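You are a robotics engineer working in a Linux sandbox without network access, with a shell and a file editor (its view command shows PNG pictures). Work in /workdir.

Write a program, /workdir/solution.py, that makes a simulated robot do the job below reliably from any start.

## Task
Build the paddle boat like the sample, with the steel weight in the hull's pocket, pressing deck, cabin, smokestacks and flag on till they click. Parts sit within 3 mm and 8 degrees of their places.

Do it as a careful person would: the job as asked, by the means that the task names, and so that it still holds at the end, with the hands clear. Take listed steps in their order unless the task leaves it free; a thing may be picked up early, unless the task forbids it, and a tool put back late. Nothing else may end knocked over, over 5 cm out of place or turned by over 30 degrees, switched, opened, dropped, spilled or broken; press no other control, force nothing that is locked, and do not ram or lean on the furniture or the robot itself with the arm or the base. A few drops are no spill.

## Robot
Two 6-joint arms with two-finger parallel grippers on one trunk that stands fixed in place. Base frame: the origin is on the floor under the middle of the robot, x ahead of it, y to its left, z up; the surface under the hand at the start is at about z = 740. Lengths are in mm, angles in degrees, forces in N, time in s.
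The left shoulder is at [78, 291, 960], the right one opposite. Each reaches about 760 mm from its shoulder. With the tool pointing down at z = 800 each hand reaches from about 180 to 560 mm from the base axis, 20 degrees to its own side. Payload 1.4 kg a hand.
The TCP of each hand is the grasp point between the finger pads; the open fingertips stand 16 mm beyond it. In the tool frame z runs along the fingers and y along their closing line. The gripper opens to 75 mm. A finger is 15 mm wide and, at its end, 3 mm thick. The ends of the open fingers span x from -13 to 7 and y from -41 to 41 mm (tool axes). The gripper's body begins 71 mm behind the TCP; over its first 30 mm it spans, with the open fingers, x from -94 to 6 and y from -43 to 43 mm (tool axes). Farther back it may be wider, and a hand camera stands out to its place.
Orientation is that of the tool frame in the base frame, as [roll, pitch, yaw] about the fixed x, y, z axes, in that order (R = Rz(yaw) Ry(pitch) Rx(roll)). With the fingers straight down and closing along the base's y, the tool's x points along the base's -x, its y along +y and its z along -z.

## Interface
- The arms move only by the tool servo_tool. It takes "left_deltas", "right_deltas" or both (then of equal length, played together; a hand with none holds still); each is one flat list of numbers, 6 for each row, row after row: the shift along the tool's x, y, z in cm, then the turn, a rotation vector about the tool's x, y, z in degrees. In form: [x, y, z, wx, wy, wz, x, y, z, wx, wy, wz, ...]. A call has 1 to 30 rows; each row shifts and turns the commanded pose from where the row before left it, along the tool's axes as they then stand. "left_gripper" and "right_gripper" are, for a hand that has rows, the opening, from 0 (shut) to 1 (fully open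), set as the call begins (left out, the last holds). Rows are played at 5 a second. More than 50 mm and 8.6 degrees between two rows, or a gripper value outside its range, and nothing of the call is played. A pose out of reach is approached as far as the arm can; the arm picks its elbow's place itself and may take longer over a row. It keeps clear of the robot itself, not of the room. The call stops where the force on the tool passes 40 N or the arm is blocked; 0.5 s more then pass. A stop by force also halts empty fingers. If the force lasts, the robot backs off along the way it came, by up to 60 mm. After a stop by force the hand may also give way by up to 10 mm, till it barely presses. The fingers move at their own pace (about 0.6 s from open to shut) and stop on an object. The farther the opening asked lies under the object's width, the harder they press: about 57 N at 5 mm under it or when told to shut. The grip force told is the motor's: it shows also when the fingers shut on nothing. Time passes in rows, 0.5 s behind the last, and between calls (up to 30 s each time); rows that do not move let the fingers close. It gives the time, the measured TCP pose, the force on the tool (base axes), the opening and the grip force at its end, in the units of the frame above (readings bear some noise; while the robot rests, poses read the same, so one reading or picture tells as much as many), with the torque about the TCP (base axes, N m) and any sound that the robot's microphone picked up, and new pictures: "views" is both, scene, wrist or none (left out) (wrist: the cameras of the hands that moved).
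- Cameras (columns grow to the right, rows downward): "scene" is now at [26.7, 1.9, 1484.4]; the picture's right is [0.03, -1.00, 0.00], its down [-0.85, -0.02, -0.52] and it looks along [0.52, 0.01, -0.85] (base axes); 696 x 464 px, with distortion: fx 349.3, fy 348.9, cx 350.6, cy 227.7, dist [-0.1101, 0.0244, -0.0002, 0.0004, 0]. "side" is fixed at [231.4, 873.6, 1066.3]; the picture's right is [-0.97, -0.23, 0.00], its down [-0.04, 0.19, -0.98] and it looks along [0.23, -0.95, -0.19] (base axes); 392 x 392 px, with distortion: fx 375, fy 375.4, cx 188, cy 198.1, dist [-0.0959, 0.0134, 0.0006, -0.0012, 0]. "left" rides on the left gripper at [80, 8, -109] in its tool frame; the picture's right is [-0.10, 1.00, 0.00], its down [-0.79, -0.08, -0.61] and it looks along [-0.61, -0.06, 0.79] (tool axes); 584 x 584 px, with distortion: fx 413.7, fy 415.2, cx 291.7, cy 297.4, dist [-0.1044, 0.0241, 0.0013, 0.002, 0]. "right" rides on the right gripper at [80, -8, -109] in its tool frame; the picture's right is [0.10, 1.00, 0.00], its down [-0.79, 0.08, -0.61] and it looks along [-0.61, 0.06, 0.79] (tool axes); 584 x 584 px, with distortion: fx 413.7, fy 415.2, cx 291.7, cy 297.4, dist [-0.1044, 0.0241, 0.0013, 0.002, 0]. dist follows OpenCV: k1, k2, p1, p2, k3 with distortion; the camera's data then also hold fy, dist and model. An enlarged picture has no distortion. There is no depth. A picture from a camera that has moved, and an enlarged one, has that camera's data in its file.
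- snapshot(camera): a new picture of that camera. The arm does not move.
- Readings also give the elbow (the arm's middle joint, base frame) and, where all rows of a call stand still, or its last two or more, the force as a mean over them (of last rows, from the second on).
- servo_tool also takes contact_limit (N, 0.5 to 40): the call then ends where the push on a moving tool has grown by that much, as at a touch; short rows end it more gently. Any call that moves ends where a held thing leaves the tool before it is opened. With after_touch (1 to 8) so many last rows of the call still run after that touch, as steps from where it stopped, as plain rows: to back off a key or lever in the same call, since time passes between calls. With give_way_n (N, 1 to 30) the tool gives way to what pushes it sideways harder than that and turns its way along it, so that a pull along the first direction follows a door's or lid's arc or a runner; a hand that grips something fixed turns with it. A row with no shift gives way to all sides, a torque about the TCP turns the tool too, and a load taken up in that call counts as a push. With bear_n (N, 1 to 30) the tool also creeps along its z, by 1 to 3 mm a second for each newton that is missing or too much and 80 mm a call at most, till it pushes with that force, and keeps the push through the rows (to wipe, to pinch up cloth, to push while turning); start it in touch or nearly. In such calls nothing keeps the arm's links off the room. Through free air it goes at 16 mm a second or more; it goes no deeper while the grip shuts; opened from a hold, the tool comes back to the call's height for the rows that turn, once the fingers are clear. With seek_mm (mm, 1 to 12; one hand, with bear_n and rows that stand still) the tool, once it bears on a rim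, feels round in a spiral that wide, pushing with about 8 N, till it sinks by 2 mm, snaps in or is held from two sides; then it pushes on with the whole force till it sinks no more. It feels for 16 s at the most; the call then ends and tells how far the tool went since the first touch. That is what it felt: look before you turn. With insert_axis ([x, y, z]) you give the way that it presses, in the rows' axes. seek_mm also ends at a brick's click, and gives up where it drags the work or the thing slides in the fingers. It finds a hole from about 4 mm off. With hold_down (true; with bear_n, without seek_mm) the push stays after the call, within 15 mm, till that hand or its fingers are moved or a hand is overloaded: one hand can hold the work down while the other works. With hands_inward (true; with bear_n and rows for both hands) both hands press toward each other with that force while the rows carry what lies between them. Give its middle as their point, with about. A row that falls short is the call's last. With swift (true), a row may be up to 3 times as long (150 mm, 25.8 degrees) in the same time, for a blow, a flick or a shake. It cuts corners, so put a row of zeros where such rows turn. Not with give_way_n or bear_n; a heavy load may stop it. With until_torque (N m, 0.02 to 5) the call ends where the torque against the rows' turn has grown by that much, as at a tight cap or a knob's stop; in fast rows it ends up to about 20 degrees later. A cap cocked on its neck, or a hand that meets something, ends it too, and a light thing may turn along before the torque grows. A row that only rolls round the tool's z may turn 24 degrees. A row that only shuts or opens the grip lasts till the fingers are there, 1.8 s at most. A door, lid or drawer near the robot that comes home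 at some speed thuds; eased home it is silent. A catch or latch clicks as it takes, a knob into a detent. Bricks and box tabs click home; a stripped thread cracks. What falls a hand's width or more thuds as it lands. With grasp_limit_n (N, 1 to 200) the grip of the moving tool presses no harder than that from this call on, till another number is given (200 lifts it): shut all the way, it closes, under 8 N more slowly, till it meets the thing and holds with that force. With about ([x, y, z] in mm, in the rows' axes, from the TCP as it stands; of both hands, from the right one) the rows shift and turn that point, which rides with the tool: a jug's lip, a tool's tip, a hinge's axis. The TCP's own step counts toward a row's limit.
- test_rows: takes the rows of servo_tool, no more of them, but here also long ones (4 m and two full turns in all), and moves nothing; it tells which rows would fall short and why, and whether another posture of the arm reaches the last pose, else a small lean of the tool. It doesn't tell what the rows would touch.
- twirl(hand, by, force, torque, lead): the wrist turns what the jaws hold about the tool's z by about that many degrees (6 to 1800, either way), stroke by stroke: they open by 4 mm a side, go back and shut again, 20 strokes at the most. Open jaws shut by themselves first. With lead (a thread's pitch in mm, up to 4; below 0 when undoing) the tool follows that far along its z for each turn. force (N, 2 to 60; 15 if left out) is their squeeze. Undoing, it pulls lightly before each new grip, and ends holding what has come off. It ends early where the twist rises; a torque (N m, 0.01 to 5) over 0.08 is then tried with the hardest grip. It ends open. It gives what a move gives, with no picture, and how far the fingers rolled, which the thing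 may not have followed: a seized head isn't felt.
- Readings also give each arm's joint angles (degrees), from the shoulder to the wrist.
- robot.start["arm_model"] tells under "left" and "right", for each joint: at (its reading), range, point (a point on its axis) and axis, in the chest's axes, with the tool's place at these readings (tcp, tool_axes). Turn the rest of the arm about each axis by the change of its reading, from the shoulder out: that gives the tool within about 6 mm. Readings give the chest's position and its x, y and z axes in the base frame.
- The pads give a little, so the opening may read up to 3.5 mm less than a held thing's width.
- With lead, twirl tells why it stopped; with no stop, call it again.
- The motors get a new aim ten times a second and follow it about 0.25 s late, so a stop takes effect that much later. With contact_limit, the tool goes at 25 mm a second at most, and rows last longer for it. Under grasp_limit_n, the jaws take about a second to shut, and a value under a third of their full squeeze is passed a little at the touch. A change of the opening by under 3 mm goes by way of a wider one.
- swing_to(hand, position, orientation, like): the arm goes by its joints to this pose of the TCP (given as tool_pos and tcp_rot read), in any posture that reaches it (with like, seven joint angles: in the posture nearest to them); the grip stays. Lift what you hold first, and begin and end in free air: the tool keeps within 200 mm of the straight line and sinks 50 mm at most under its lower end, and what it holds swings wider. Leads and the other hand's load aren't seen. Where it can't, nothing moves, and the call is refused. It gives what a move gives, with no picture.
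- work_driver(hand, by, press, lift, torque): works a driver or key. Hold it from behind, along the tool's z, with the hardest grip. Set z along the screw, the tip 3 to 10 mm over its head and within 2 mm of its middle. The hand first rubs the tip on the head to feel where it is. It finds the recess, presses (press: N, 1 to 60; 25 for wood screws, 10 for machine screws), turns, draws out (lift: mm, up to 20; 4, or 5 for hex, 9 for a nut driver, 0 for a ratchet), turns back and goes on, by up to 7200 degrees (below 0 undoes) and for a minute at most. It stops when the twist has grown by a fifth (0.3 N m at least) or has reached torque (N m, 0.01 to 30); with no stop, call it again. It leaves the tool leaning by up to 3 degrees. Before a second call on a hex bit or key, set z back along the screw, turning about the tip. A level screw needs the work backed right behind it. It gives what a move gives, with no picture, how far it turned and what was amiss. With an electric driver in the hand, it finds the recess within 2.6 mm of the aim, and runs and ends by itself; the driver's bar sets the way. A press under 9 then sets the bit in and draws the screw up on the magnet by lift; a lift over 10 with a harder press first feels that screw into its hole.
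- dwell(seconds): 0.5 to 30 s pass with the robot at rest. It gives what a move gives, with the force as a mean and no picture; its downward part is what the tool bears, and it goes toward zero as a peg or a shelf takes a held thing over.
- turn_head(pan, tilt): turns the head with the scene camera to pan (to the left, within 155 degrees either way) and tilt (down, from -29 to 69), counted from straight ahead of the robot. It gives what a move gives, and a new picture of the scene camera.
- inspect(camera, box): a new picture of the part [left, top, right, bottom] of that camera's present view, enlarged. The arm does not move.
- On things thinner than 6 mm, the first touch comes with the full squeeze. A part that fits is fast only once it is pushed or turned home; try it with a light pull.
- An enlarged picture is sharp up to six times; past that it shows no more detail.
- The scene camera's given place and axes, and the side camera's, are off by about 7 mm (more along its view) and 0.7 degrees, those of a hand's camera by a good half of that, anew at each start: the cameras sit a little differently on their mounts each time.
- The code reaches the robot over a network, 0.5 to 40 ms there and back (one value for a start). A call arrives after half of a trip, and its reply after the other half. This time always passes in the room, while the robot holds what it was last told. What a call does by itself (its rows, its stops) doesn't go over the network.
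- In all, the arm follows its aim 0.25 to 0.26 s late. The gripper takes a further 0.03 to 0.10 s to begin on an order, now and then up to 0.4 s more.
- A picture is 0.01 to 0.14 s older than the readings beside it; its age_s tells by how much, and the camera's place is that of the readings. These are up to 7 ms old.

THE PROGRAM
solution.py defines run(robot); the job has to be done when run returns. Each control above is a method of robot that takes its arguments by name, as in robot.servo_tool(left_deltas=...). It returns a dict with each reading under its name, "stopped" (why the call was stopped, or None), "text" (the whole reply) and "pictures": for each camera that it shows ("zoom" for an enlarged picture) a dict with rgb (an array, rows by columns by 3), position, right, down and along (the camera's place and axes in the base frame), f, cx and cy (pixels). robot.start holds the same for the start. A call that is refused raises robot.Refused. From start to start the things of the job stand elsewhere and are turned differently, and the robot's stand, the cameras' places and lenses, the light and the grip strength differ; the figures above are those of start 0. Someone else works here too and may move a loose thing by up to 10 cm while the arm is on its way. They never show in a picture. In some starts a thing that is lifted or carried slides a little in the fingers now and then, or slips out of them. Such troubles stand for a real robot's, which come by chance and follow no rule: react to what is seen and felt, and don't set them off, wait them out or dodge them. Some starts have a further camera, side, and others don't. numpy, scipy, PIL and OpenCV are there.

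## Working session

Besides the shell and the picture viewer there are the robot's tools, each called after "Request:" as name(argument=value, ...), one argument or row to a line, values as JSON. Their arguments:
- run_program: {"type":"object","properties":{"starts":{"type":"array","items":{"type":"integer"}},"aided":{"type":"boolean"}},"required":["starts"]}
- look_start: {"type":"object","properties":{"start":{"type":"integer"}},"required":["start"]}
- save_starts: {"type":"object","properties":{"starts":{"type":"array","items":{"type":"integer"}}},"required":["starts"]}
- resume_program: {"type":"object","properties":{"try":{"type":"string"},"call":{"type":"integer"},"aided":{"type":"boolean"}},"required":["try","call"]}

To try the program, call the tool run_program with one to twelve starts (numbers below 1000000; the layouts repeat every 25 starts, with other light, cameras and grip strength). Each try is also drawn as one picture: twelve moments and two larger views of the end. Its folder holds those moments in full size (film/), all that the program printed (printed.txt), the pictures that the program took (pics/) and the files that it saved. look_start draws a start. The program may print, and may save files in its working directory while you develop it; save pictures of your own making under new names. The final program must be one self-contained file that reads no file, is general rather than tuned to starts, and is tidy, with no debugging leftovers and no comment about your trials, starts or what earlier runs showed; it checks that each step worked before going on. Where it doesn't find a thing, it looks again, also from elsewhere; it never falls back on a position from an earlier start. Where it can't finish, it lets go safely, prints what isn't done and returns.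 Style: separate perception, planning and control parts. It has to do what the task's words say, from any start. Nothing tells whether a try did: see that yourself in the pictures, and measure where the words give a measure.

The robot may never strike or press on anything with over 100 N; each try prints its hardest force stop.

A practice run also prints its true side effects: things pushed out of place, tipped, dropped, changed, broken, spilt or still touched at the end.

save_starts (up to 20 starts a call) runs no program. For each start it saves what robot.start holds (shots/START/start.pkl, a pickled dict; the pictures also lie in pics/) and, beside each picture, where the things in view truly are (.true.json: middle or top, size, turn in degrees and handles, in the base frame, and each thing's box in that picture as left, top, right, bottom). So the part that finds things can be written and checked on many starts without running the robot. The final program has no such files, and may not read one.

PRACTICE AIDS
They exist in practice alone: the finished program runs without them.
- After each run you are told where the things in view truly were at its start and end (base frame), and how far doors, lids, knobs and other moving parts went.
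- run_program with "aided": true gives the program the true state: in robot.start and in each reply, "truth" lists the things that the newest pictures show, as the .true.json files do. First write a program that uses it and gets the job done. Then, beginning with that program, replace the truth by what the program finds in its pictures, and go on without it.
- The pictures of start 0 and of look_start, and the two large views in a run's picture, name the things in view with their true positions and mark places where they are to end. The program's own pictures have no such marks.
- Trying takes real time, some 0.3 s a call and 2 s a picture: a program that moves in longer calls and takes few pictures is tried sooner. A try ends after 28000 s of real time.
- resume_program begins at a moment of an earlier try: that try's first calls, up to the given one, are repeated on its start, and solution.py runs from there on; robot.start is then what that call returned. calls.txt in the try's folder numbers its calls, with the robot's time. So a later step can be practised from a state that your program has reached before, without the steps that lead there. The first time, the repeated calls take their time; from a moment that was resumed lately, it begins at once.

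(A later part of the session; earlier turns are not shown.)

View /workdir/v/m0.png

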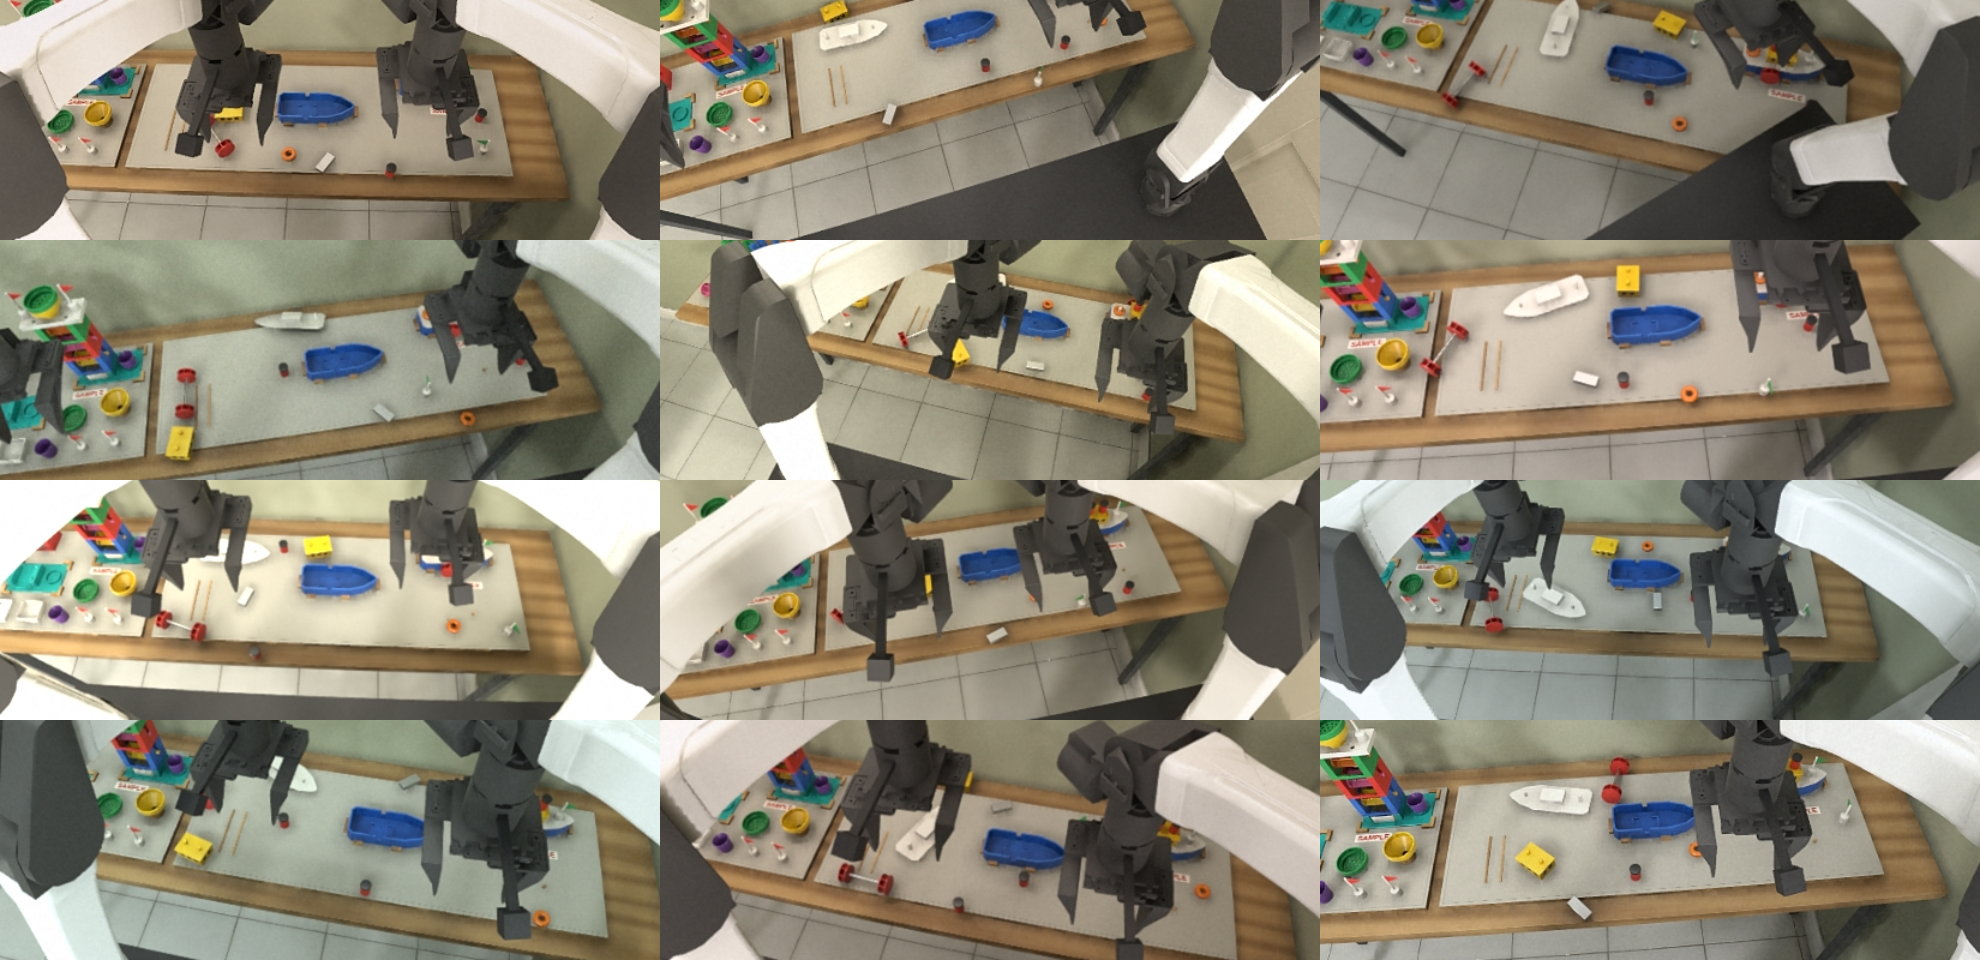

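```bash
cd /workdir; sed -n 151,500p all_truth.txt | grep -v -E "pennant|sieve|pail|mill|catch|hopper" | sed -E 's/\.0//g; s/\[(154|756|30|28|36|19|40|56), [0-9]+, [0-9]+\] (-?[0-9]+) ([0-9]+)$/\2 \3/' | tr -s ' ' | awk '/^==/{printf "\n%s\n",$0; next}{printf "%s;",$0}'
```

```text
 steel weight [594, -15, 757] -51 0; white deck [577, 227, 764] -118 0; yellow cabin [371, 343, 768] 76 0;
== 10 ['scene', 'right', 'left', 'side'] [285.5, 175.8, 1032.7] [265.3, -60.8, 971.2] [-0.1, -0.1, 960.1] [11.6, 56.4]
 blue hull [475, 56, 766] -90 0; boat work board [468, 50, 750] -90 0; green flag [552, -38, 775] 120 0; orange life ring [459, -270, 757] 150 0; paddle wheel axle [357, 326, 770] 176 0; red smokestack [343, 151, 765] -168 0; red smokestack [415, 50, 765] 141 0; sample boat [545, -193, 793] -90 0; steel weight [572, 122, 757] 119 0; white deck [494, 246, 764] -24 0; yellow cabin [625, 225, 756] -89 0;
== 11 ['scene', 'right', 'left', 'side'] [274, 444.1, 967.4] [307.2, -129.1, 970.7] [0.2, 0.2, 959.9] [-4.1, 56.5]
 blue hull [525, -44, 766] -90 0; boat work board [518, -50, 750] -90 0; green flag [514, -387, 775] -17 0; orange life ring [463, -109, 757] -9 0; paddle wheel axle [623, 25, 765] -103 9; red smokestack [422, 0, 765] 53 0; red smokestack [507, -302, 765] -121 0; steel weight [371, 95, 752] 46 18; white deck [595, 149, 764] 78 0; yellow cabin [457, 166, 768] -130 0;
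== 12 ['scene', 'right', 'left', 'side'] [254.9, 471.9, 968.9] [318.8, -101.8, 971.2] [-0, -0.1, 960.1] [-5.5, 66]
 blue hull [575, 56, 766] -90 0; boat work board [568, 50, 750] -90 0; green flag [558, -283, 775] 174 0; orange life ring [426, -24, 751] 138 28; paddle wheel axle [595, 370, 770] -118 0; red smokestack [513, -300, 765] -16 0; red smokestack [516, 106, 765] 71 0; steel weight [424, 325, 752] -166 19; white deck [702, 294, 762] -85 25; yellow cabin [459, 60, 768] 102 0;
== 13 ['scene', 'right', 'left', 'side'] [269.2, -48.9, 972.9] [281.6, -401, 1024.4] [0, -0.1, 960.2] [-31.3, 57.8]
 blue hull [482, -331, 766] -135 0; boat work board [472, -331, 750] -135 0; green flag [241, -388, 775] 89 0; orange life ring [190, -546, 757] 0 0; paddle wheel axle [699, -81, 770] 31 0; red smokestack [175, -460, 765] -74 0; red smokestack [361, -303, 765] -111 0; sample boat [355, -557, 793] -135 0; steel weight [515, -70, 745] 43 0; white deck [668, -303, 764] 19 0; yellow cabin [446, -196, 768] -3 0;
== 14 ['scene', 'right', 'left', 'side'] [287.9, 172.6, 999] [265.2, -64.1, 1008.3] [0.2, 0, 959.9] [13.1, 51.2]
 blue hull [525, 56, 766] -90 0; boat work board [518, 50, 750] -90 0; green flag [441, -295, 775] -152 0; orange life ring [438, 16, 757] -117 0; paddle wheel axle [643, 93, 765] 88 81; red smokestack [420, 87, 765] -84 0; red smokestack [459, -51, 765] -33 0; sample boat [595, -193, 793] -90 0; steel weight [416, 166, 757] 32 0; white deck [599, 235, 764] -31 0; yellow cabin [392, 280, 768] 85 0;
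== 15 ['scene', 'right', 'left', 'side'] [273.1, -15.6, 972] [258.3, -295.9, 969.1] [0, -0.2, 960] [-30.3, 54.6]
 blue hull [482, -331, 766] -135 0; boat work board [472, -330, 750] -135 0; green flag [341, -304, 775] 28 0; orange life ring [218, -553, 757] 1 0; paddle wheel axle [487, -193, 770] -11 0; red smokestack [243, -411, 765] 89 0; red smokestack [395, -247, 765] 28 0; sample boat [355, -557, 793] -135 0; steel weight [655, -16, 757] -38 0; white deck [702, -275, 764] 53 0; yellow cabin [735, -105, 768] -13 0;
== 16 ['scene', 'right', 'left', 'side'] [300.2, 145.3, 970.6] [301.1, -141.6, 970.2] [0, -0.1, 960.1] [5.4, 56]
 blue hull [575, -44, 766] -90 0; boat work board [568, -50, 750] -90 0; green flag [540, -205, 775] -164 0; orange life ring [504, -60, 757] 13 0; paddle wheel axle [478, 60, 770] 179 0; red smokestack [462, -337, 765] 108 0; red smokestack [464, -250, 765] 77 0; sample boat [645, -293, 793] -90 0; steel weight [421, 13, 749] -105 90; white deck [659, 97, 764] -83 0; yellow cabin [472, 309, 768] 173 0;
== 17 ['scene', 'right', 'left', 'side'] [270.1, 458.5, 968.3] [303.4, -137.7, 970.8] [0.1, 0.1, 959.8] [2.6, 53.8]
 blue hull [625, 6, 766] -90 0; boat work board [618, 0, 750] -90 0; green flag [587, -312, 775] 30 0; orange life ring [541, -199, 757] 75 0; paddle wheel axle [552, 264, 770] 65 0; red smokestack [526, -317, 765] 63 0; red smokestack [617, -120, 765] -125 0; steel weight [497, 50, 757] 36 0; white deck [695, 236, 764] -93 0; yellow cabin [478, 163, 765] 64 20;
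== 18 ['scene', 'right', 'left', 'side'] [344.2, 191.6, 970.4] [311.6, -114.2, 990.6] [0, -0, 960] [3.9, 58.3]
 blue hull [475, 6, 766] -90 0; boat work board [468, 0, 750] -90 0; green flag [332, -300, 763] 35 0; orange life ring [540, -4, 757] 158 0; paddle wheel axle [351, 341, 765] -90 9; red smokestack [380, -17, 765] 50 0; red smokestack [414, -331, 765] -73 0; sample boat [545, -243, 793] -90 0; steel weight [319, 66, 749] 78 90; white deck [610, 152, 760] -91 19; yellow cabin [552, 327, 768] 168 0;
== 19 ['scene', 'right', 'left', 'side'] [284.5, 431.4, 967.9] [330.7, -214.1, 970.6] [-0.1, -0.2, 959.7] [6, 57]
 green flag [666, -74, 775] -153 0; orange life ring [540, -305, 757] -99 0; paddle wheel axle [473, 351, 770] -19 0; red smokestack [426, -202, 749] -92 87; red smokestack [689, 146, 765] 142 0; sample boat [645, -193, 793] -90 0; steel weight [448, -39, 757] -125 0; white deck [617, 341, 764] 123 0; yellow cabin [469, 122, 768] 175 0;
== 20 ['scene', 'right', 'left', 'side'] [278.4, 439.5, 968.2] [294.3, -152.4, 970] [-0.1, 0.1, 960] [-16.6, 68.8]
 blue hull [475, -44, 766] -90 0; green flag [317, -257, 763] 173 0; orange life ring [558, -71, 757] 96 0; paddle wheel axle [467, 244, 770] -27 0; red smokestack [356, -153, 765] 11 0; red smokestack [378, -368, 765] 3 0; steel weight [319, 158, 745] 114 0; white deck [557, 166, 764] -95 0; yellow cabin [463, 82, 768] 0 0;
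== 21 ['scene', 'right', 'left', 'side'] [272.2, 449.4, 1000.3] [311.3, -121, 970.7] [0, 0.1, 959.8] [1.4, 56.1]
 blue hull [575, -44, 766] -90 0; boat work board [568, -50, 750] -90 0; green flag [481, -339, 775] 52 0; orange life ring [569, -277, 757] -19 0; paddle wheel axle [475, 41, 770] 170 0; red smokestack [476, -164, 765] 123 0; red smokestack [488, -39, 765] -113 0; steel weight [637, 73, 757] 40 0; white deck [622, 159, 764] -160 0; yellow cabin [455, 236, 768] 46 0;
== 22 ['scene', 'right', 'left', 'side'] [264.4, 459.4, 1007.8] [255.5, -92.4, 1013.4] [-0, 0.1, 960.2] [0.5, 55.1]
 green flag [470, -63, 763] 171 0; orange life ring [525, -171, 757] 2 0; paddle wheel axle [542, 396, 770] -105 0; red smokestack [464, -160, 753] 155 0; red smokestack [553, -315, 765] 65 0; steel weight [510, 233, 757] -130 0; white deck [731, 332, 764] -53 0; yellow cabin [735, 152, 768] 145 0;
== 23 ['scene', 'right', 'left', 'side'] [355.1, 263.8, 970.3] [270.3, -32.2, 971.2] [-0.1, -0, 960.1] [15.7, 60.7]
 blue hull [475, 56, 766] -90 0; boat work board [467, 50, 750] -90 0; green flag [324, -187, 763] 141 0; orange life ring [392, 25, 757] 98 0; paddle wheel axle [535, 376, 770] -10 162; red smokestack [358, 128, 765] -35 0; red smokestack [397, -84, 765] 110 0; sample boat [545, -193, 793] -90 0; steel weight [433, 204, 757] -135 0; white deck [603, 67, 762] 57 15; yellow cabin [609, 311, 764] 159 17;
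== 24 ['scene', 'right', 'left', 'side'] [336.6, 203.8, 970.8] [310.2, -122.1, 970.8] [0.1, 0, 960.1] [9.1, 58.1]
 blue hull [525, 56, 766] -90 0; boat work board [518, 50, 750] -90 0; green flag [437, -134, 775] -67 0; orange life ring [382, -166, 752] -154 39; paddle wheel axle [484, 268, 770] -98 0; red smokestack [406, -227, 765] -37 0; red smokestack [455, 116, 765] -4 0; sample boat [595, -193, 793] -90 0; steel weight [626, 250, 757] 160 0; white deck [642, 132, 764] 109 0; yellow cabin [615, 332, 768] 57 0;
```

View /workdir/v/m1.png

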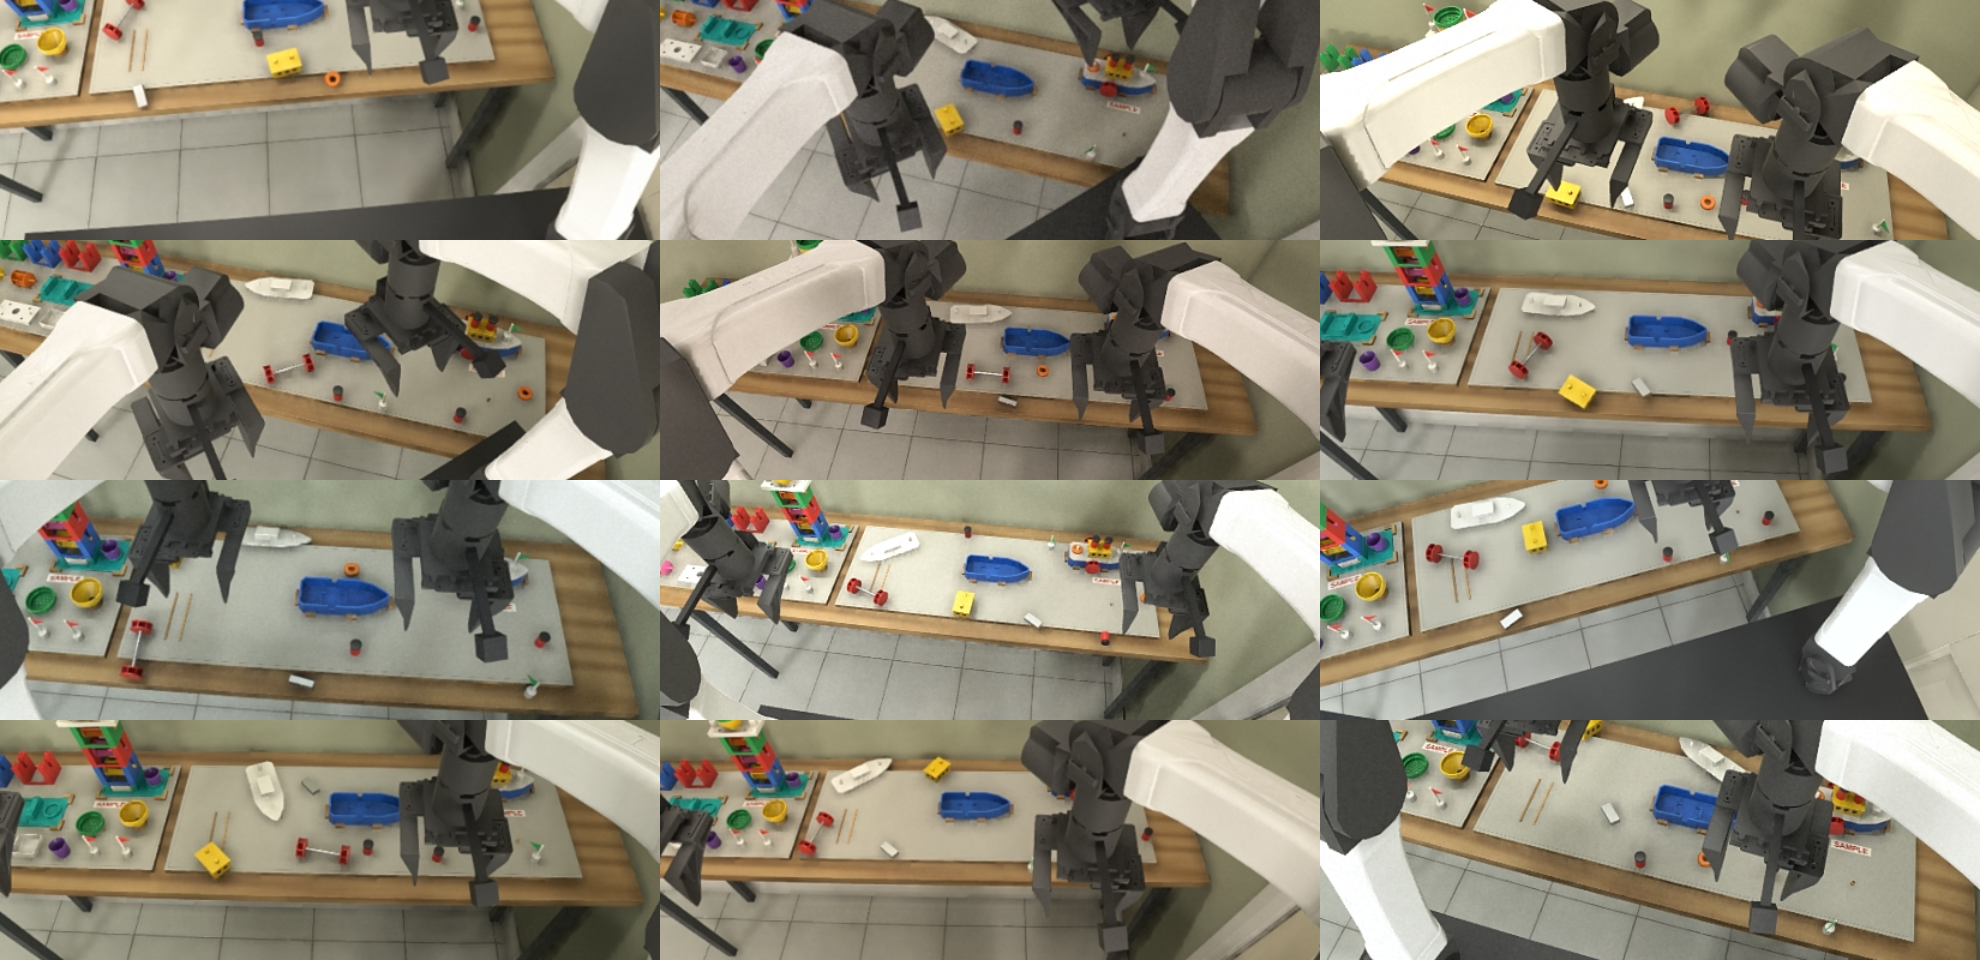

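```bash
cd /workdir; cat > solution.py <<'EOF'
import numpy as np, os, sys, pickle, time
from scipy.spatial.transform import Rotation as Rot
def pose(r,h):
    return np.array(r[h+'_tool_pos']), Rot.from_euler('xyz',r[h+'_tcp_rot'],degrees=True).as_matrix()
def run(robot):
    print(os.getcwd(), os.listdir('.'), sys.version, os.cpu_count())
    print(os.path.exists('/workdir/shots'))
    print([a for a in dir(robot)])
    print(robot.start.keys())
    print(robot.start.get('truth'))
    cmd={h:pose(robot.start,h) for h in('left','right')}
    def move(h,p,R,grip=None,**kw):
        p0,R0=cmd[h]; p=np.array(p,float)
        rv=Rot.from_matrix(R0.T@R).as_rotvec()
        n=int(max(1,np.ceil(np.linalg.norm(p-p0)/40),np.ceil(np.degrees(np.linalg.norm(rv))/8)))
        rows=[]
        for i in range(n):
            Ri=R0@Rot.from_rotvec(rv*i/n).as_matrix()
            rows+=list(Ri.T@(p-p0)/n/10)+list(np.degrees(rv)/n)
        rows+=[0]*12
        a={h+'_deltas':[float(x) for x in rows]}
        if grip is not None:a[h+'_gripper']=grip
        r=robot.servo_tool(**a,**kw)
        cmd[h]=(p,R)
        print(h,'cmd',p,Rot.from_matrix(R).as_euler('xyz',degrees=True).round(1),'\n',r['text'])
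        return r
    D=np.diag([-1.,1,-1])
    def RR(yaw,pitch=0): return Rot.from_euler('z',yaw,degrees=True).as_matrix()@Rot.from_euler('y',-pitch,degrees=True).as_matrix()@D
    r=robot.inspect(camera='side',box=[135,190,200,255]);print(r['text']); print({k:v for k,v in r['pictures']['zoom'].items() if k!='rgb'}, r['pictures']['zoom']['rgb'].shape)
    r=move('right',[470,-193,880],RR(0),views='both')
    print(r.keys())
    r=robot.inspect(camera='right',box=[150,200,450,500]);print({k:v for k,v in r['pictures']['zoom'].items() if k!='rgb'}, r['pictures']['zoom']['rgb'].shape)
    r=move('right',[440,-193,820],RR(0,20),views='wrist')
    r=move('right',[440,-193,880],RR(0,0))
    r=move('right',[520,-193,900],RR(0,-20),views='wrist')
    r=move('right',[400,-300,950],RR(0,0))
    r=move('left',[440,56,850],RR(0),views='wrist')
    r=move('left',[470,56,850],RR(0,-25),views='wrist')
    r=move('left',[440,232,850],RR(0),views='wrist')
    r=move('left',[540,246,840],RR(0),views='wrist')
    r=move('left',[390,253,850],RR(0),views='wrist')
    r=move('left',[400,300,950],RR(0),grip=0,views='wrist')
    r=robot.turn_head(pan=0,tilt=55)
    r=robot.inspect(camera='scene',box=[290,190,390,290]);print({k:v for k,v in r['pictures']['zoom'].items() if k!='rgb'}, r['pictures']['zoom']['rgb'].shape)
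    open('x.txt','w').write('hi')
EOF
```

```text
(no output)
```

Request:
run_program(
  starts=[0],
  aided=true,
)

```text
start 0: the program ran to its end; ended at 19 s after 15 calls; force stops 0; side effects: none; picture: runs/003_start0/film.png
truly, at the start (base frame, mm): steel weight middle [358.0, 34.0, 757.0], turned -34.0 degrees; paddle wheel axle middle [408.0, 253.0, 770.0], turned 130.0 degrees; orange life ring middle [375.0, 105.0, 757.0], turned -118.0 degrees; white deck middle [591.0, 246.0, 764.0], turned -102.0 degrees; yellow cabin middle [465.0, 232.0, 768.0], turned -85.0 degrees; red smokestack middle [342.0, -89.0, 765.0], turned 144.0 degrees; red smokestack middle [466.0, -278.0, 765.0], turned -60.0 degrees; green flag middle [392.0, -266.0, 775.0], turned 78.0 degrees; blue hull middle [475.0, 56.0, 766.0], turned -90.0 degrees; boat work board middle [468.0, 50.0, 750.0], turned -90.0 degrees; sample boat middle [545.0, -193.0, 793.0], turned -90.0 degrees; red pennant middle [370.0, 495.0, 782.0], turned -90.0 degrees; yellow hopper middle [440.0, 498.0, 773.0], turned -90.0 degrees
truly, at the end (base frame, mm): steel weight middle [358.0, 34.0, 757.0], turned -34.0 degrees; paddle wheel axle middle [408.0, 253.0, 770.0], turned 130.0 degrees; orange life ring middle [375.0, 105.0, 757.0], turned -118.0 degrees; white deck middle [591.0, 246.0, 764.0], turned -102.0 degrees; yellow cabin middle [465.0, 232.0, 768.0], turned -85.0 degrees; red smokestack middle [342.0, -89.0, 765.0], turned 144.0 degrees; red smokestack middle [466.0, -278.0, 765.0], turned -60.0 degrees; green flag middle [392.0, -266.0, 775.0], turned 78.0 degrees; red pennant middle [370.0, 495.0, 782.0], turned -90.0 degrees; yellow hopper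 middle [440.0, 498.0, 773.0], turned -90.0 degrees; sample boat middle [545.0, -193.0, 793.0], turned -90.0 degrees; red pennant middle [370.0, 558.0, 782.0], turned -90.0 degrees; blue hull middle [475.0, 56.0, 766.0], turned -90.0 degrees; boat work board middle [468.0, 50.0, 750.0], turned -90.0 degrees; sample mill middle [543.0, 539.0, 878.0], turned -90.0 degrees; green sieve middle [432.0, 593.0, 760.0], turned -90.0 degrees
 12.1, 179.8]
right_contact_force: [4.1, 1.4, -0.5]
right_mean force: [2.87, 1.06, 0.31]
right_torque: [-0.05, 0.06, -0.04]
right_opening: 75.0
right_finger_force: 0.0
right_joint angles: [0.4, 2.4, 0.0, 117.6, 47.9, 90.3, 0.5]
right_elbow: [91.0, -300.0, 1224.0]
left joints allow a turn about the tool's z of: [130.0, -110.0]
chest position: [0.1, -0.0, 960.1]
chest axes: [[1.0, 0.0, 0.0], [0.0, 1.0, 0.0], [0.0, 0.0, 1.0]]
head pan, tilt: [1.5, 58.5]
left cmd [390. 253. 850.] [180.   0. 180.] 
 time_s: 16.3
left_tool_pos: [370.3, 255.9, 821.5]
left_tcp_rot: [-179.9, 18.1, -180.0]
left_contact_force: [5.0, 0.0, -1.6]
left_mean force: [4.0, 0.01, -0.86]
left_torque: [0.0, 0.07, -0.02]
left_opening: 75.0
left_finger_force: 0.1
left_joint angles: [8.3, 13.3, 0.0, 128.0, 20.8, 92.5, 7.9]
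left_elbow: [140.0, 288.0, 1216.8]
right_tool_pos: [340.2, -298.9, 909.1]
right_tcp_rot: [-179.8, 12.1, 179.8]
right_contact_force: [3.4, 0.7, 1.5]
right_mean force: [3.18, 0.71, 0.54]
right_torque: [0.01, 0.05, -0.03]
right_opening: 75.0
right_finger_force: 0.0
right_joint angles: [0.4, 2.3, 0.0, 117.6, 47.9, 90.3, 0.5]
right_elbow: [91.0, -300.0, 1224.0]
left joints allow a turn about the tool's z of: [130.0, -110.0]
chest position: [0.1, -0.0, 960.1]
chest axes: [[1.0, 0.0, 0.0], [0.0, 1.0, 0.0], [0.0, 0.0, 1.0]]
head pan, tilt: [1.5, 58.5]
left cmd [400. 300. 950.] [180.   0. 180.] 
 time_s: 17.8
left_tool_pos: [344.9, 300.1, 917.3]
left_tcp_rot: [179.8, 18.4, -179.9]
left_contact_force: [0.3, -1.3, -2.8]
left_mean force: [0.11, -0.93, -2.69]
left_torque: [0.02, -0.05, 0.02]
left_opening: 0.0
left_finger_force: 42.3
left_joint angles: [0.1, -2.8, 0.0, 121.3, 43.1, 90.3, 0.2]
left_elbow: [67.0, 300.0, 1223.9]
right_tool_pos: [340.2, -298.9, 909.1]
right_tcp_rot: [-179.8, 12.1, 179.8]
right_contact_force: [3.3, 0.5, 0.6]
right_mean force: [3.09, 1.3, 0.4]
right_torque: [-0.03, 0.05, 0.01]
right_opening: 75.0
right_finger_force: 0.0
right_joint angles: [0.3, 2.3, 0.0, 117.6, 47.9, 90.3, 0.5]
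right_elbow: [91.0, -300.0, 1224.0]
left joints allow a turn about the tool's z of: [120.0, -120.0]
chest position: [0.1, -0.0, 960.1]
chest axes: [[1.0, 0.0, 0.0], [0.0, 1.0, 0.0], [0.0, 0.0, 1.0]]
head pan, tilt: [1.5, 58.5]
{'position': array([  30.7,    0. , 1488.8]), 'right': array([ 6.e-04, -1.e+00,  0.e+00]), 'down': array([-8.199e-01, -5.000e-04, -5.725e-01]), 'along': array([ 5.725e-01,  3.000e-04, -8.199e-01]), 'f': 1592.8, 'cx': 396.9, 'cy': 173.0, 'age_s': 0.098} (460, 696, 3)
```

```bash
cd /workdir; ls -R runs/003_start0 | head -80; cat runs/003_start0/calls.txt | cut -c1-200; head -60 runs/003_start0/printed.txt | cut -c1-900; grep -A3 -E "^(left|right) cmd" runs/003_start0/printed.txt | grep -E "cmd" 
```

```text
runs/003_start0:
calls.txt
film
film.png
pics
printed.txt
solution.py
x.txt

runs/003_start0/film:
00_0s.png
01_0s.png
02_2s.png
03_2s.png
04_8s.png
05_8s.png
06_13s.png
07_13s.png
08_19s.png
09_19s.png
10_19s.png
11_19s.png

runs/003_start0/pics:
000_left.json
000_left.png
000_right.json
000_right.png
000_scene.json
000_scene.png
000_side.json
000_side.png
001_zoom.json
001_zoom.png
002_right.json
002_right.png
002_scene.json
002_scene.png
003_zoom.json
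003_zoom.png
004_right.json
004_right.png
006_right.json
006_right.png
009_left.json
009_left.png
010_left.json
010_left.png
011_left.json
011_left.png
013_left.json
013_left.png
014_left.json
014_left.png
015_left.json
015_left.png
016_scene.json
016_scene.png
017_zoom.json
017_zoom.png
1 0.1 s inspect
2 2.0 s servo_tool
3 2.0 s inspect
4 3.5 s servo_tool
5 5.1 s servo_tool
6 6.0 s servo_tool
7 7.9 s servo_tool
8 10.0 s servo_tool
9 11.1 s servo_tool
10 13.0 s servo_tool
11 14.5 s servo_tool
12 16.3 s servo_tool
13 17.8 s servo_tool
14 18.8 s turn_head
15 18.9 s inspect
/workdir/runs/003_start0 ['.link', 'solution.py', 'printed.txt', 'pics'] 3.13.15 (main, Aug  5 2026, 12:25:43) [GCC 15.3.0] 2
True
['Refused', '__class__', '__delattr__', '__dict__', '__dir__', '__doc__', '__eq__', '__firstlineno__', '__format__', '__ge__', '__getattr__', '__getattribute__', '__getstate__', '__gt__', '__hash__', '__init__', '__init_subclass__', '__le__', '__lt__', '__module__', '__ne__', '__new__', '__reduce__', '__reduce_ex__', '__repr__', '__setattr__', '__sizeof__', '__static_attributes__', '__str__', '__subclasshook__', '__weakref__', '_answer', '_n', 'start']
dict_keys(['stopped', 'text', 'time_s', 'left_tool_pos', 'left_tcp_rot', 'left_contact_force', 'left_torque', 'left_opening', 'left_finger_force', 'left_joint angles', 'left_elbow', 'right_tool_pos', 'right_tcp_rot', 'right_contact_force', 'right_torque', 'right_opening', 'right_finger_force', 'right_joint angles', 'right_elbow', 'chest position', 'chest axes', 'head pan, tilt', 'truth', 'pictures', 'arm_model'])
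[{'name': 'steel weight', 'centre': [358.0, 34.0, 757.0], 'size': [40.0, 18.0, 11.0], 'yaw': -34.0, 'tilt': 0, 'foot_top_z': [752.0, 763.0]}, {'name': 'paddle wheel axle', 'centre': [408.0, 253.0, 770.0], 'size': [36.0, 92.0, 36.0], 'yaw': 130.0, 'tilt': 167, 'foot_top_z': [748.0, 792.0]}, {'name': 'orange life ring', 'centre': [375.0, 105.0, 757.0], 'size': [28.0, 28.0, 10.0], 'yaw': -118.0, 'tilt': 0, 'foot_top_z': [752.0, 762.0]}, {'name': 'white deck', 'centre': [591.0, 246.0, 764.0], 'size': [154.0, 58.0, 24.0], 'yaw': -102.0, 'tilt': 0, 'foot_top_z': [752.0, 776.0]}, {'name': 'yellow cabin', 'centre': [465.0, 232.0, 768.0], 'size': [56.0, 40.0, 32.0], 'yaw': -85.0, 'tilt': 0, 'foot_top_z': [752.0, 784.0]}, {'name': 'red smokestack', 'centre': [342.0, -89.0, 765.0], 'size': [19.0, 19.0, 27.0], 'yaw': 144.0, 'tilt': 0, 'foot_top_z': [752.0, 779.0]}, {'name': 'red smokestack', 'centre
6.02 times; it has an f, cx and cy of its own
{'position': array([ 231.4,  873.6, 1066.3]), 'right': array([-0.9724, -0.2332,  0.    ]), 'down': array([-0.0445,  0.1855, -0.9816]), 'along': array([ 0.2289, -0.9546, -0.1907]), 'f': 2255.8, 'cx': 319.5, 'cy': 48.7, 'age_s': 0.081} (392, 392, 3)
right cmd [ 470. -193.  880.] [180.   0. 180.] 
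 time_s: 2.0
left_tool_pos: [298.8, 147.7, 970.8]
left_tcp_rot: [-179.3, 0.3, 179.7]
left_contact_force: [-0.2, -0.4, 0.6]
left_mean force: [-0.23, 0.53, 0.05]
left_torque: [0.02, -0.05, 0.01]
left_opening: 75.0
left_finger_force: 0.1
left_joint angles: [28.1, 10.2, 0.0, 95.6, 73.7, 89.5, 27.8]
left_elbow: [118.9, 269.1, 1220.1]
right_tool_pos: [467.4, -192.6, 881.7]
right_tcp_rot: [-179.8, 0.6, 179.9]
right_contact_force: [-8.0, -1.6, -1.9]
right_mean force: [-7.66, -1.63, -1.66]
right_torque: [-0.06, -0.03, -0.08]
right_opening: 75.0
right_finger_force: 0.1
right_joint angles: [13.5, 46.2, 0.0, 62.3, 71.1, 90.4, 13.6]
right_elbow: [265.0, -251.0, 1142.9]
right joints allow a turn about the tool's z of: [100.0, -130.0]
chest position: [0.1, -0.0, 960.1]
chest axes: [[1.0, 0.0, 0.0], [0.0, 1.0, 0.0], [0.0, 0.0, 1.0]]
head pan, tilt: [1.5, 58.5]
dict_keys(['stopped', 'text', 'time_s', 'left_tool_pos', 'left_tcp_rot', 'left_contact_force', 'left_mean force', 'left_torque', 'left_opening', 'left_finger_force', 'left_joint angles', 'left_elbow', 'right_tool_pos', 'right_tcp_rot', 'right_contact_force', 'right_mean force', 'right_torque', 'right_opening', 'right_finger_force', 'right_joint angles', 'right_elbow', "right joints allow a turn about the tool's z of", 'chest position', 'chest axes', 'head pan, tilt', 'truth', 'pictures'])
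{'position': array([ 386. , -199.9,  989.7]), 'right': array([-0.0948,  0.9955, -0.0047]), 'down': array([0.7813, 0.0773, 0.6194]), 'along': array([ 0.6169,  0.055 , -0.7851]), 'f': 776.3, 'cx': 276.4, 'cy': 188.5, 'age_s': 0.086} (584, 584, 3)
right cmd [ 440. -193.  820.] [180.  20. 180.] 
 time_s: 3.5
left_tool_pos: [298.8, 147.7, 970.8]
left_tcp_rot: [-179.3, 0.3, 179.7]
left_contact_force: [0.5, 0.0, 0.8]
left_mean force: [0.17, 0.4, -0.01]
left_torque: [0.02, 0.01, 0.01]
left_opening: 75.0
left_finger_force: 0.1
left_joint angles: [28.1, 10.2, 0.0, 95.6, 73.7, 89.5, 27.8]
left_elbow: [118.9, 269.1, 1220.1]
right_tool_pos: [439.5, -194.9, 816.3]
right_tcp_rot: [-179.9, 19.3, -179.8]
right_contact_force: [5.3, 1.4, -1.6]
right_mean force: [4.57, 0.53, -1.0]
right_torque: [0.04, 0.04, 0.03]
right_opening: 75.0
right_finger_force: 0.0
right_joint angles: [16.1, 28.1, 0.0, 107.9, 25.4, 95.3, 15.0]
right_elbow: [199.1, -260.0, 1193.0]
right joints allow a turn about the tool's z of: [100.0, -140.0]
chest position: [0.1, -0.0, 960.1]
chest axes: [[1.0, 0.0, 0.0], [0.0, 1.0, 0.0], [0.0, 0.0, 1.0]]
head pan, tilt: [1.5, 58.5]
right cmd [ 440. -193.  880.] [180.   0. 180.] 
 time_s: 5.1
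left_tool_pos: [298.8, 147.7, 970.8]
right cmd [ 470. -193.  880.] [180.   0. 180.] 
right cmd [ 440. -193.  820.] [180.  20. 180.] 
right cmd [ 440. -193.  880.] [180.   0. 180.] 
right cmd [ 520. -193.  900.] [180. -20. 180.] 
right cmd [ 400. -300.  950.] [180.   0. 180.] 
left cmd [440.  56. 850.] [180.   0. 180.] 
left cmd [470.  56. 850.] [180. -25. 180.] 
left cmd [440. 232. 850.] [180.   0. 180.] 
left cmd [540. 246. 840.] [180.   0. 180.] 
left cmd [390. 253. 850.] [180.   0. 180.] 
left cmd [400. 300. 950.] [180.   0. 180.] 
```

View /workdir/runs/003_start0/film.png

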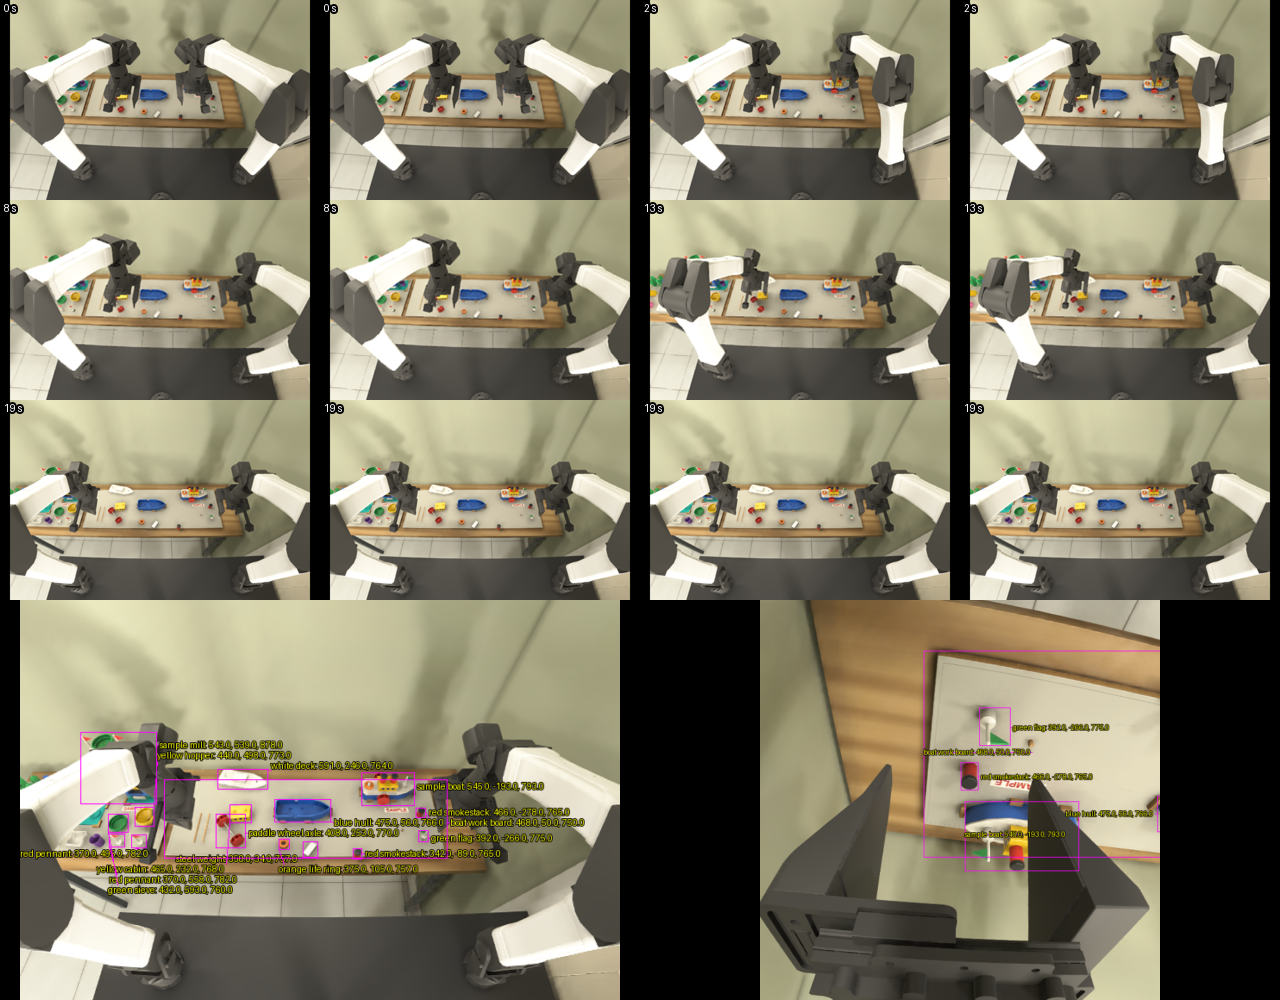

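```bash
cd /workdir; cat > mont.py <<'EOF'
import sys,cv2,numpy as np
out=sys.argv[1]; n=int(sys.argv[2]); S=int(sys.argv[3]); fs=sys.argv[4:]
ims=[]
for f in fs:
    rot=f.endswith('!'); f=f.rstrip('!')
    im=cv2.imread(f)
    if rot: im=im[::-1,::-1]
    k=S/max(im.shape[:2]); im=cv2.resize(im,None,fx=k,fy=k,interpolation=cv2.INTER_AREA if k<1 else cv2.INTER_CUBIC)
    c=np.zeros((S,S,3),np.uint8); c[:im.shape[0],:im.shape[1]]=im[:S,:S]
    cv2.putText(c,f.split('/')[-1][:-4],(4,14),0,0.5,(255,0,255),1); ims.append(c)
while len(ims)%n: ims.append(np.zeros_like(ims[0]))
cv2.imwrite(out,np.vstack([np.hstack(ims[i:i+n]) for i in range(0,len(ims),n)]))
EOF
P=runs/003_start0/pics; python3 mont.py v/a.png 3 584 $P/001_zoom.png $P/003_zoom.png! $P/004_right.png! $P/009_left.png! $P/010_left.png! $P/017_zoom.png; grep -E "cmd|tool_pos|tcp_rot|short|reach|stop" runs/003_start0/printed.txt | cut -c1-300 | grep -v dict_keys | awk '/cmd/{h=$1;print;next} $1~h{print} /short|reach|stop/{print}'
```

```text
right cmd [ 470. -193.  880.] [180.   0. 180.] 
right_tool_pos: [467.4, -192.6, 881.7]
right_tcp_rot: [-179.8, 0.6, 179.9]
right cmd [ 440. -193.  820.] [180.  20. 180.] 
right_tool_pos: [439.5, -194.9, 816.3]
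right_tcp_rot: [-179.9, 19.3, -179.8]
right cmd [ 440. -193.  880.] [180.   0. 180.] 
right_tool_pos: [437.4, -192.5, 880.9]
right_tcp_rot: [-179.5, 0.4, 179.9]
right cmd [ 520. -193.  900.] [180. -20. 180.] 
right_tool_pos: [467.2, -192.2, 890.4]
right_tcp_rot: [-179.7, -6.5, 179.8]
right hand out of reach, approached as far as the arm can: row 2 (row 2: joint 4 at its end (1 is at the shoulder); short by 25.0 mm and 6.0 degrees)
right hand out of reach, approached as far as the arm can: row 2 (row 2: joint 4 at its end (1 is at the shoulder); short by 25.0 mm and 6.0 degrees)
right cmd [ 400. -300.  950.] [180.   0. 180.] 
right_tool_pos: [340.5, -298.6, 909.3]
right_tcp_rot: [-179.8, 12.1, 179.9]
left cmd [440.  56. 850.] [180.   0. 180.] 
left_tool_pos: [441.2, 56.7, 855.5]
left_tcp_rot: [-179.4, 0.4, 179.8]
left cmd [470.  56. 850.] [180. -25. 180.] 
left_tool_pos: [480.0, 37.8, 851.4]
left_tcp_rot: [-175.4, 2.8, 180.0]
left hand out of reach, approached as far as the arm can: row 2 (row 2: joint 4 at its end (1 is at the shoulder); short by 9.0 mm and 6.0 degrees)
left hand out of reach, approached as far as the arm can: row 2 (row 2: joint 4 at its end (1 is at the shoulder); short by 9.0 mm and 6.0 degrees)
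left cmd [440. 232. 850.] [180.   0. 180.] 
left_tool_pos: [420.9, 232.5, 841.9]
left_tcp_rot: [-179.9, 18.6, -179.5]
left cmd [540. 246. 840.] [180.   0. 180.] 
left_tool_pos: [514.8, 246.6, 866.6]
left_tcp_rot: [-179.9, 19.6, -179.6]
left cmd [390. 253. 850.] [180.   0. 180.] 
left_tool_pos: [370.3, 255.9, 821.5]
left_tcp_rot: [-179.9, 18.1, -180.0]
left cmd [400. 300. 950.] [180.   0. 180.] 
left_tool_pos: [344.9, 300.1, 917.3]
left_tcp_rot: [179.8, 18.4, -179.9]
```

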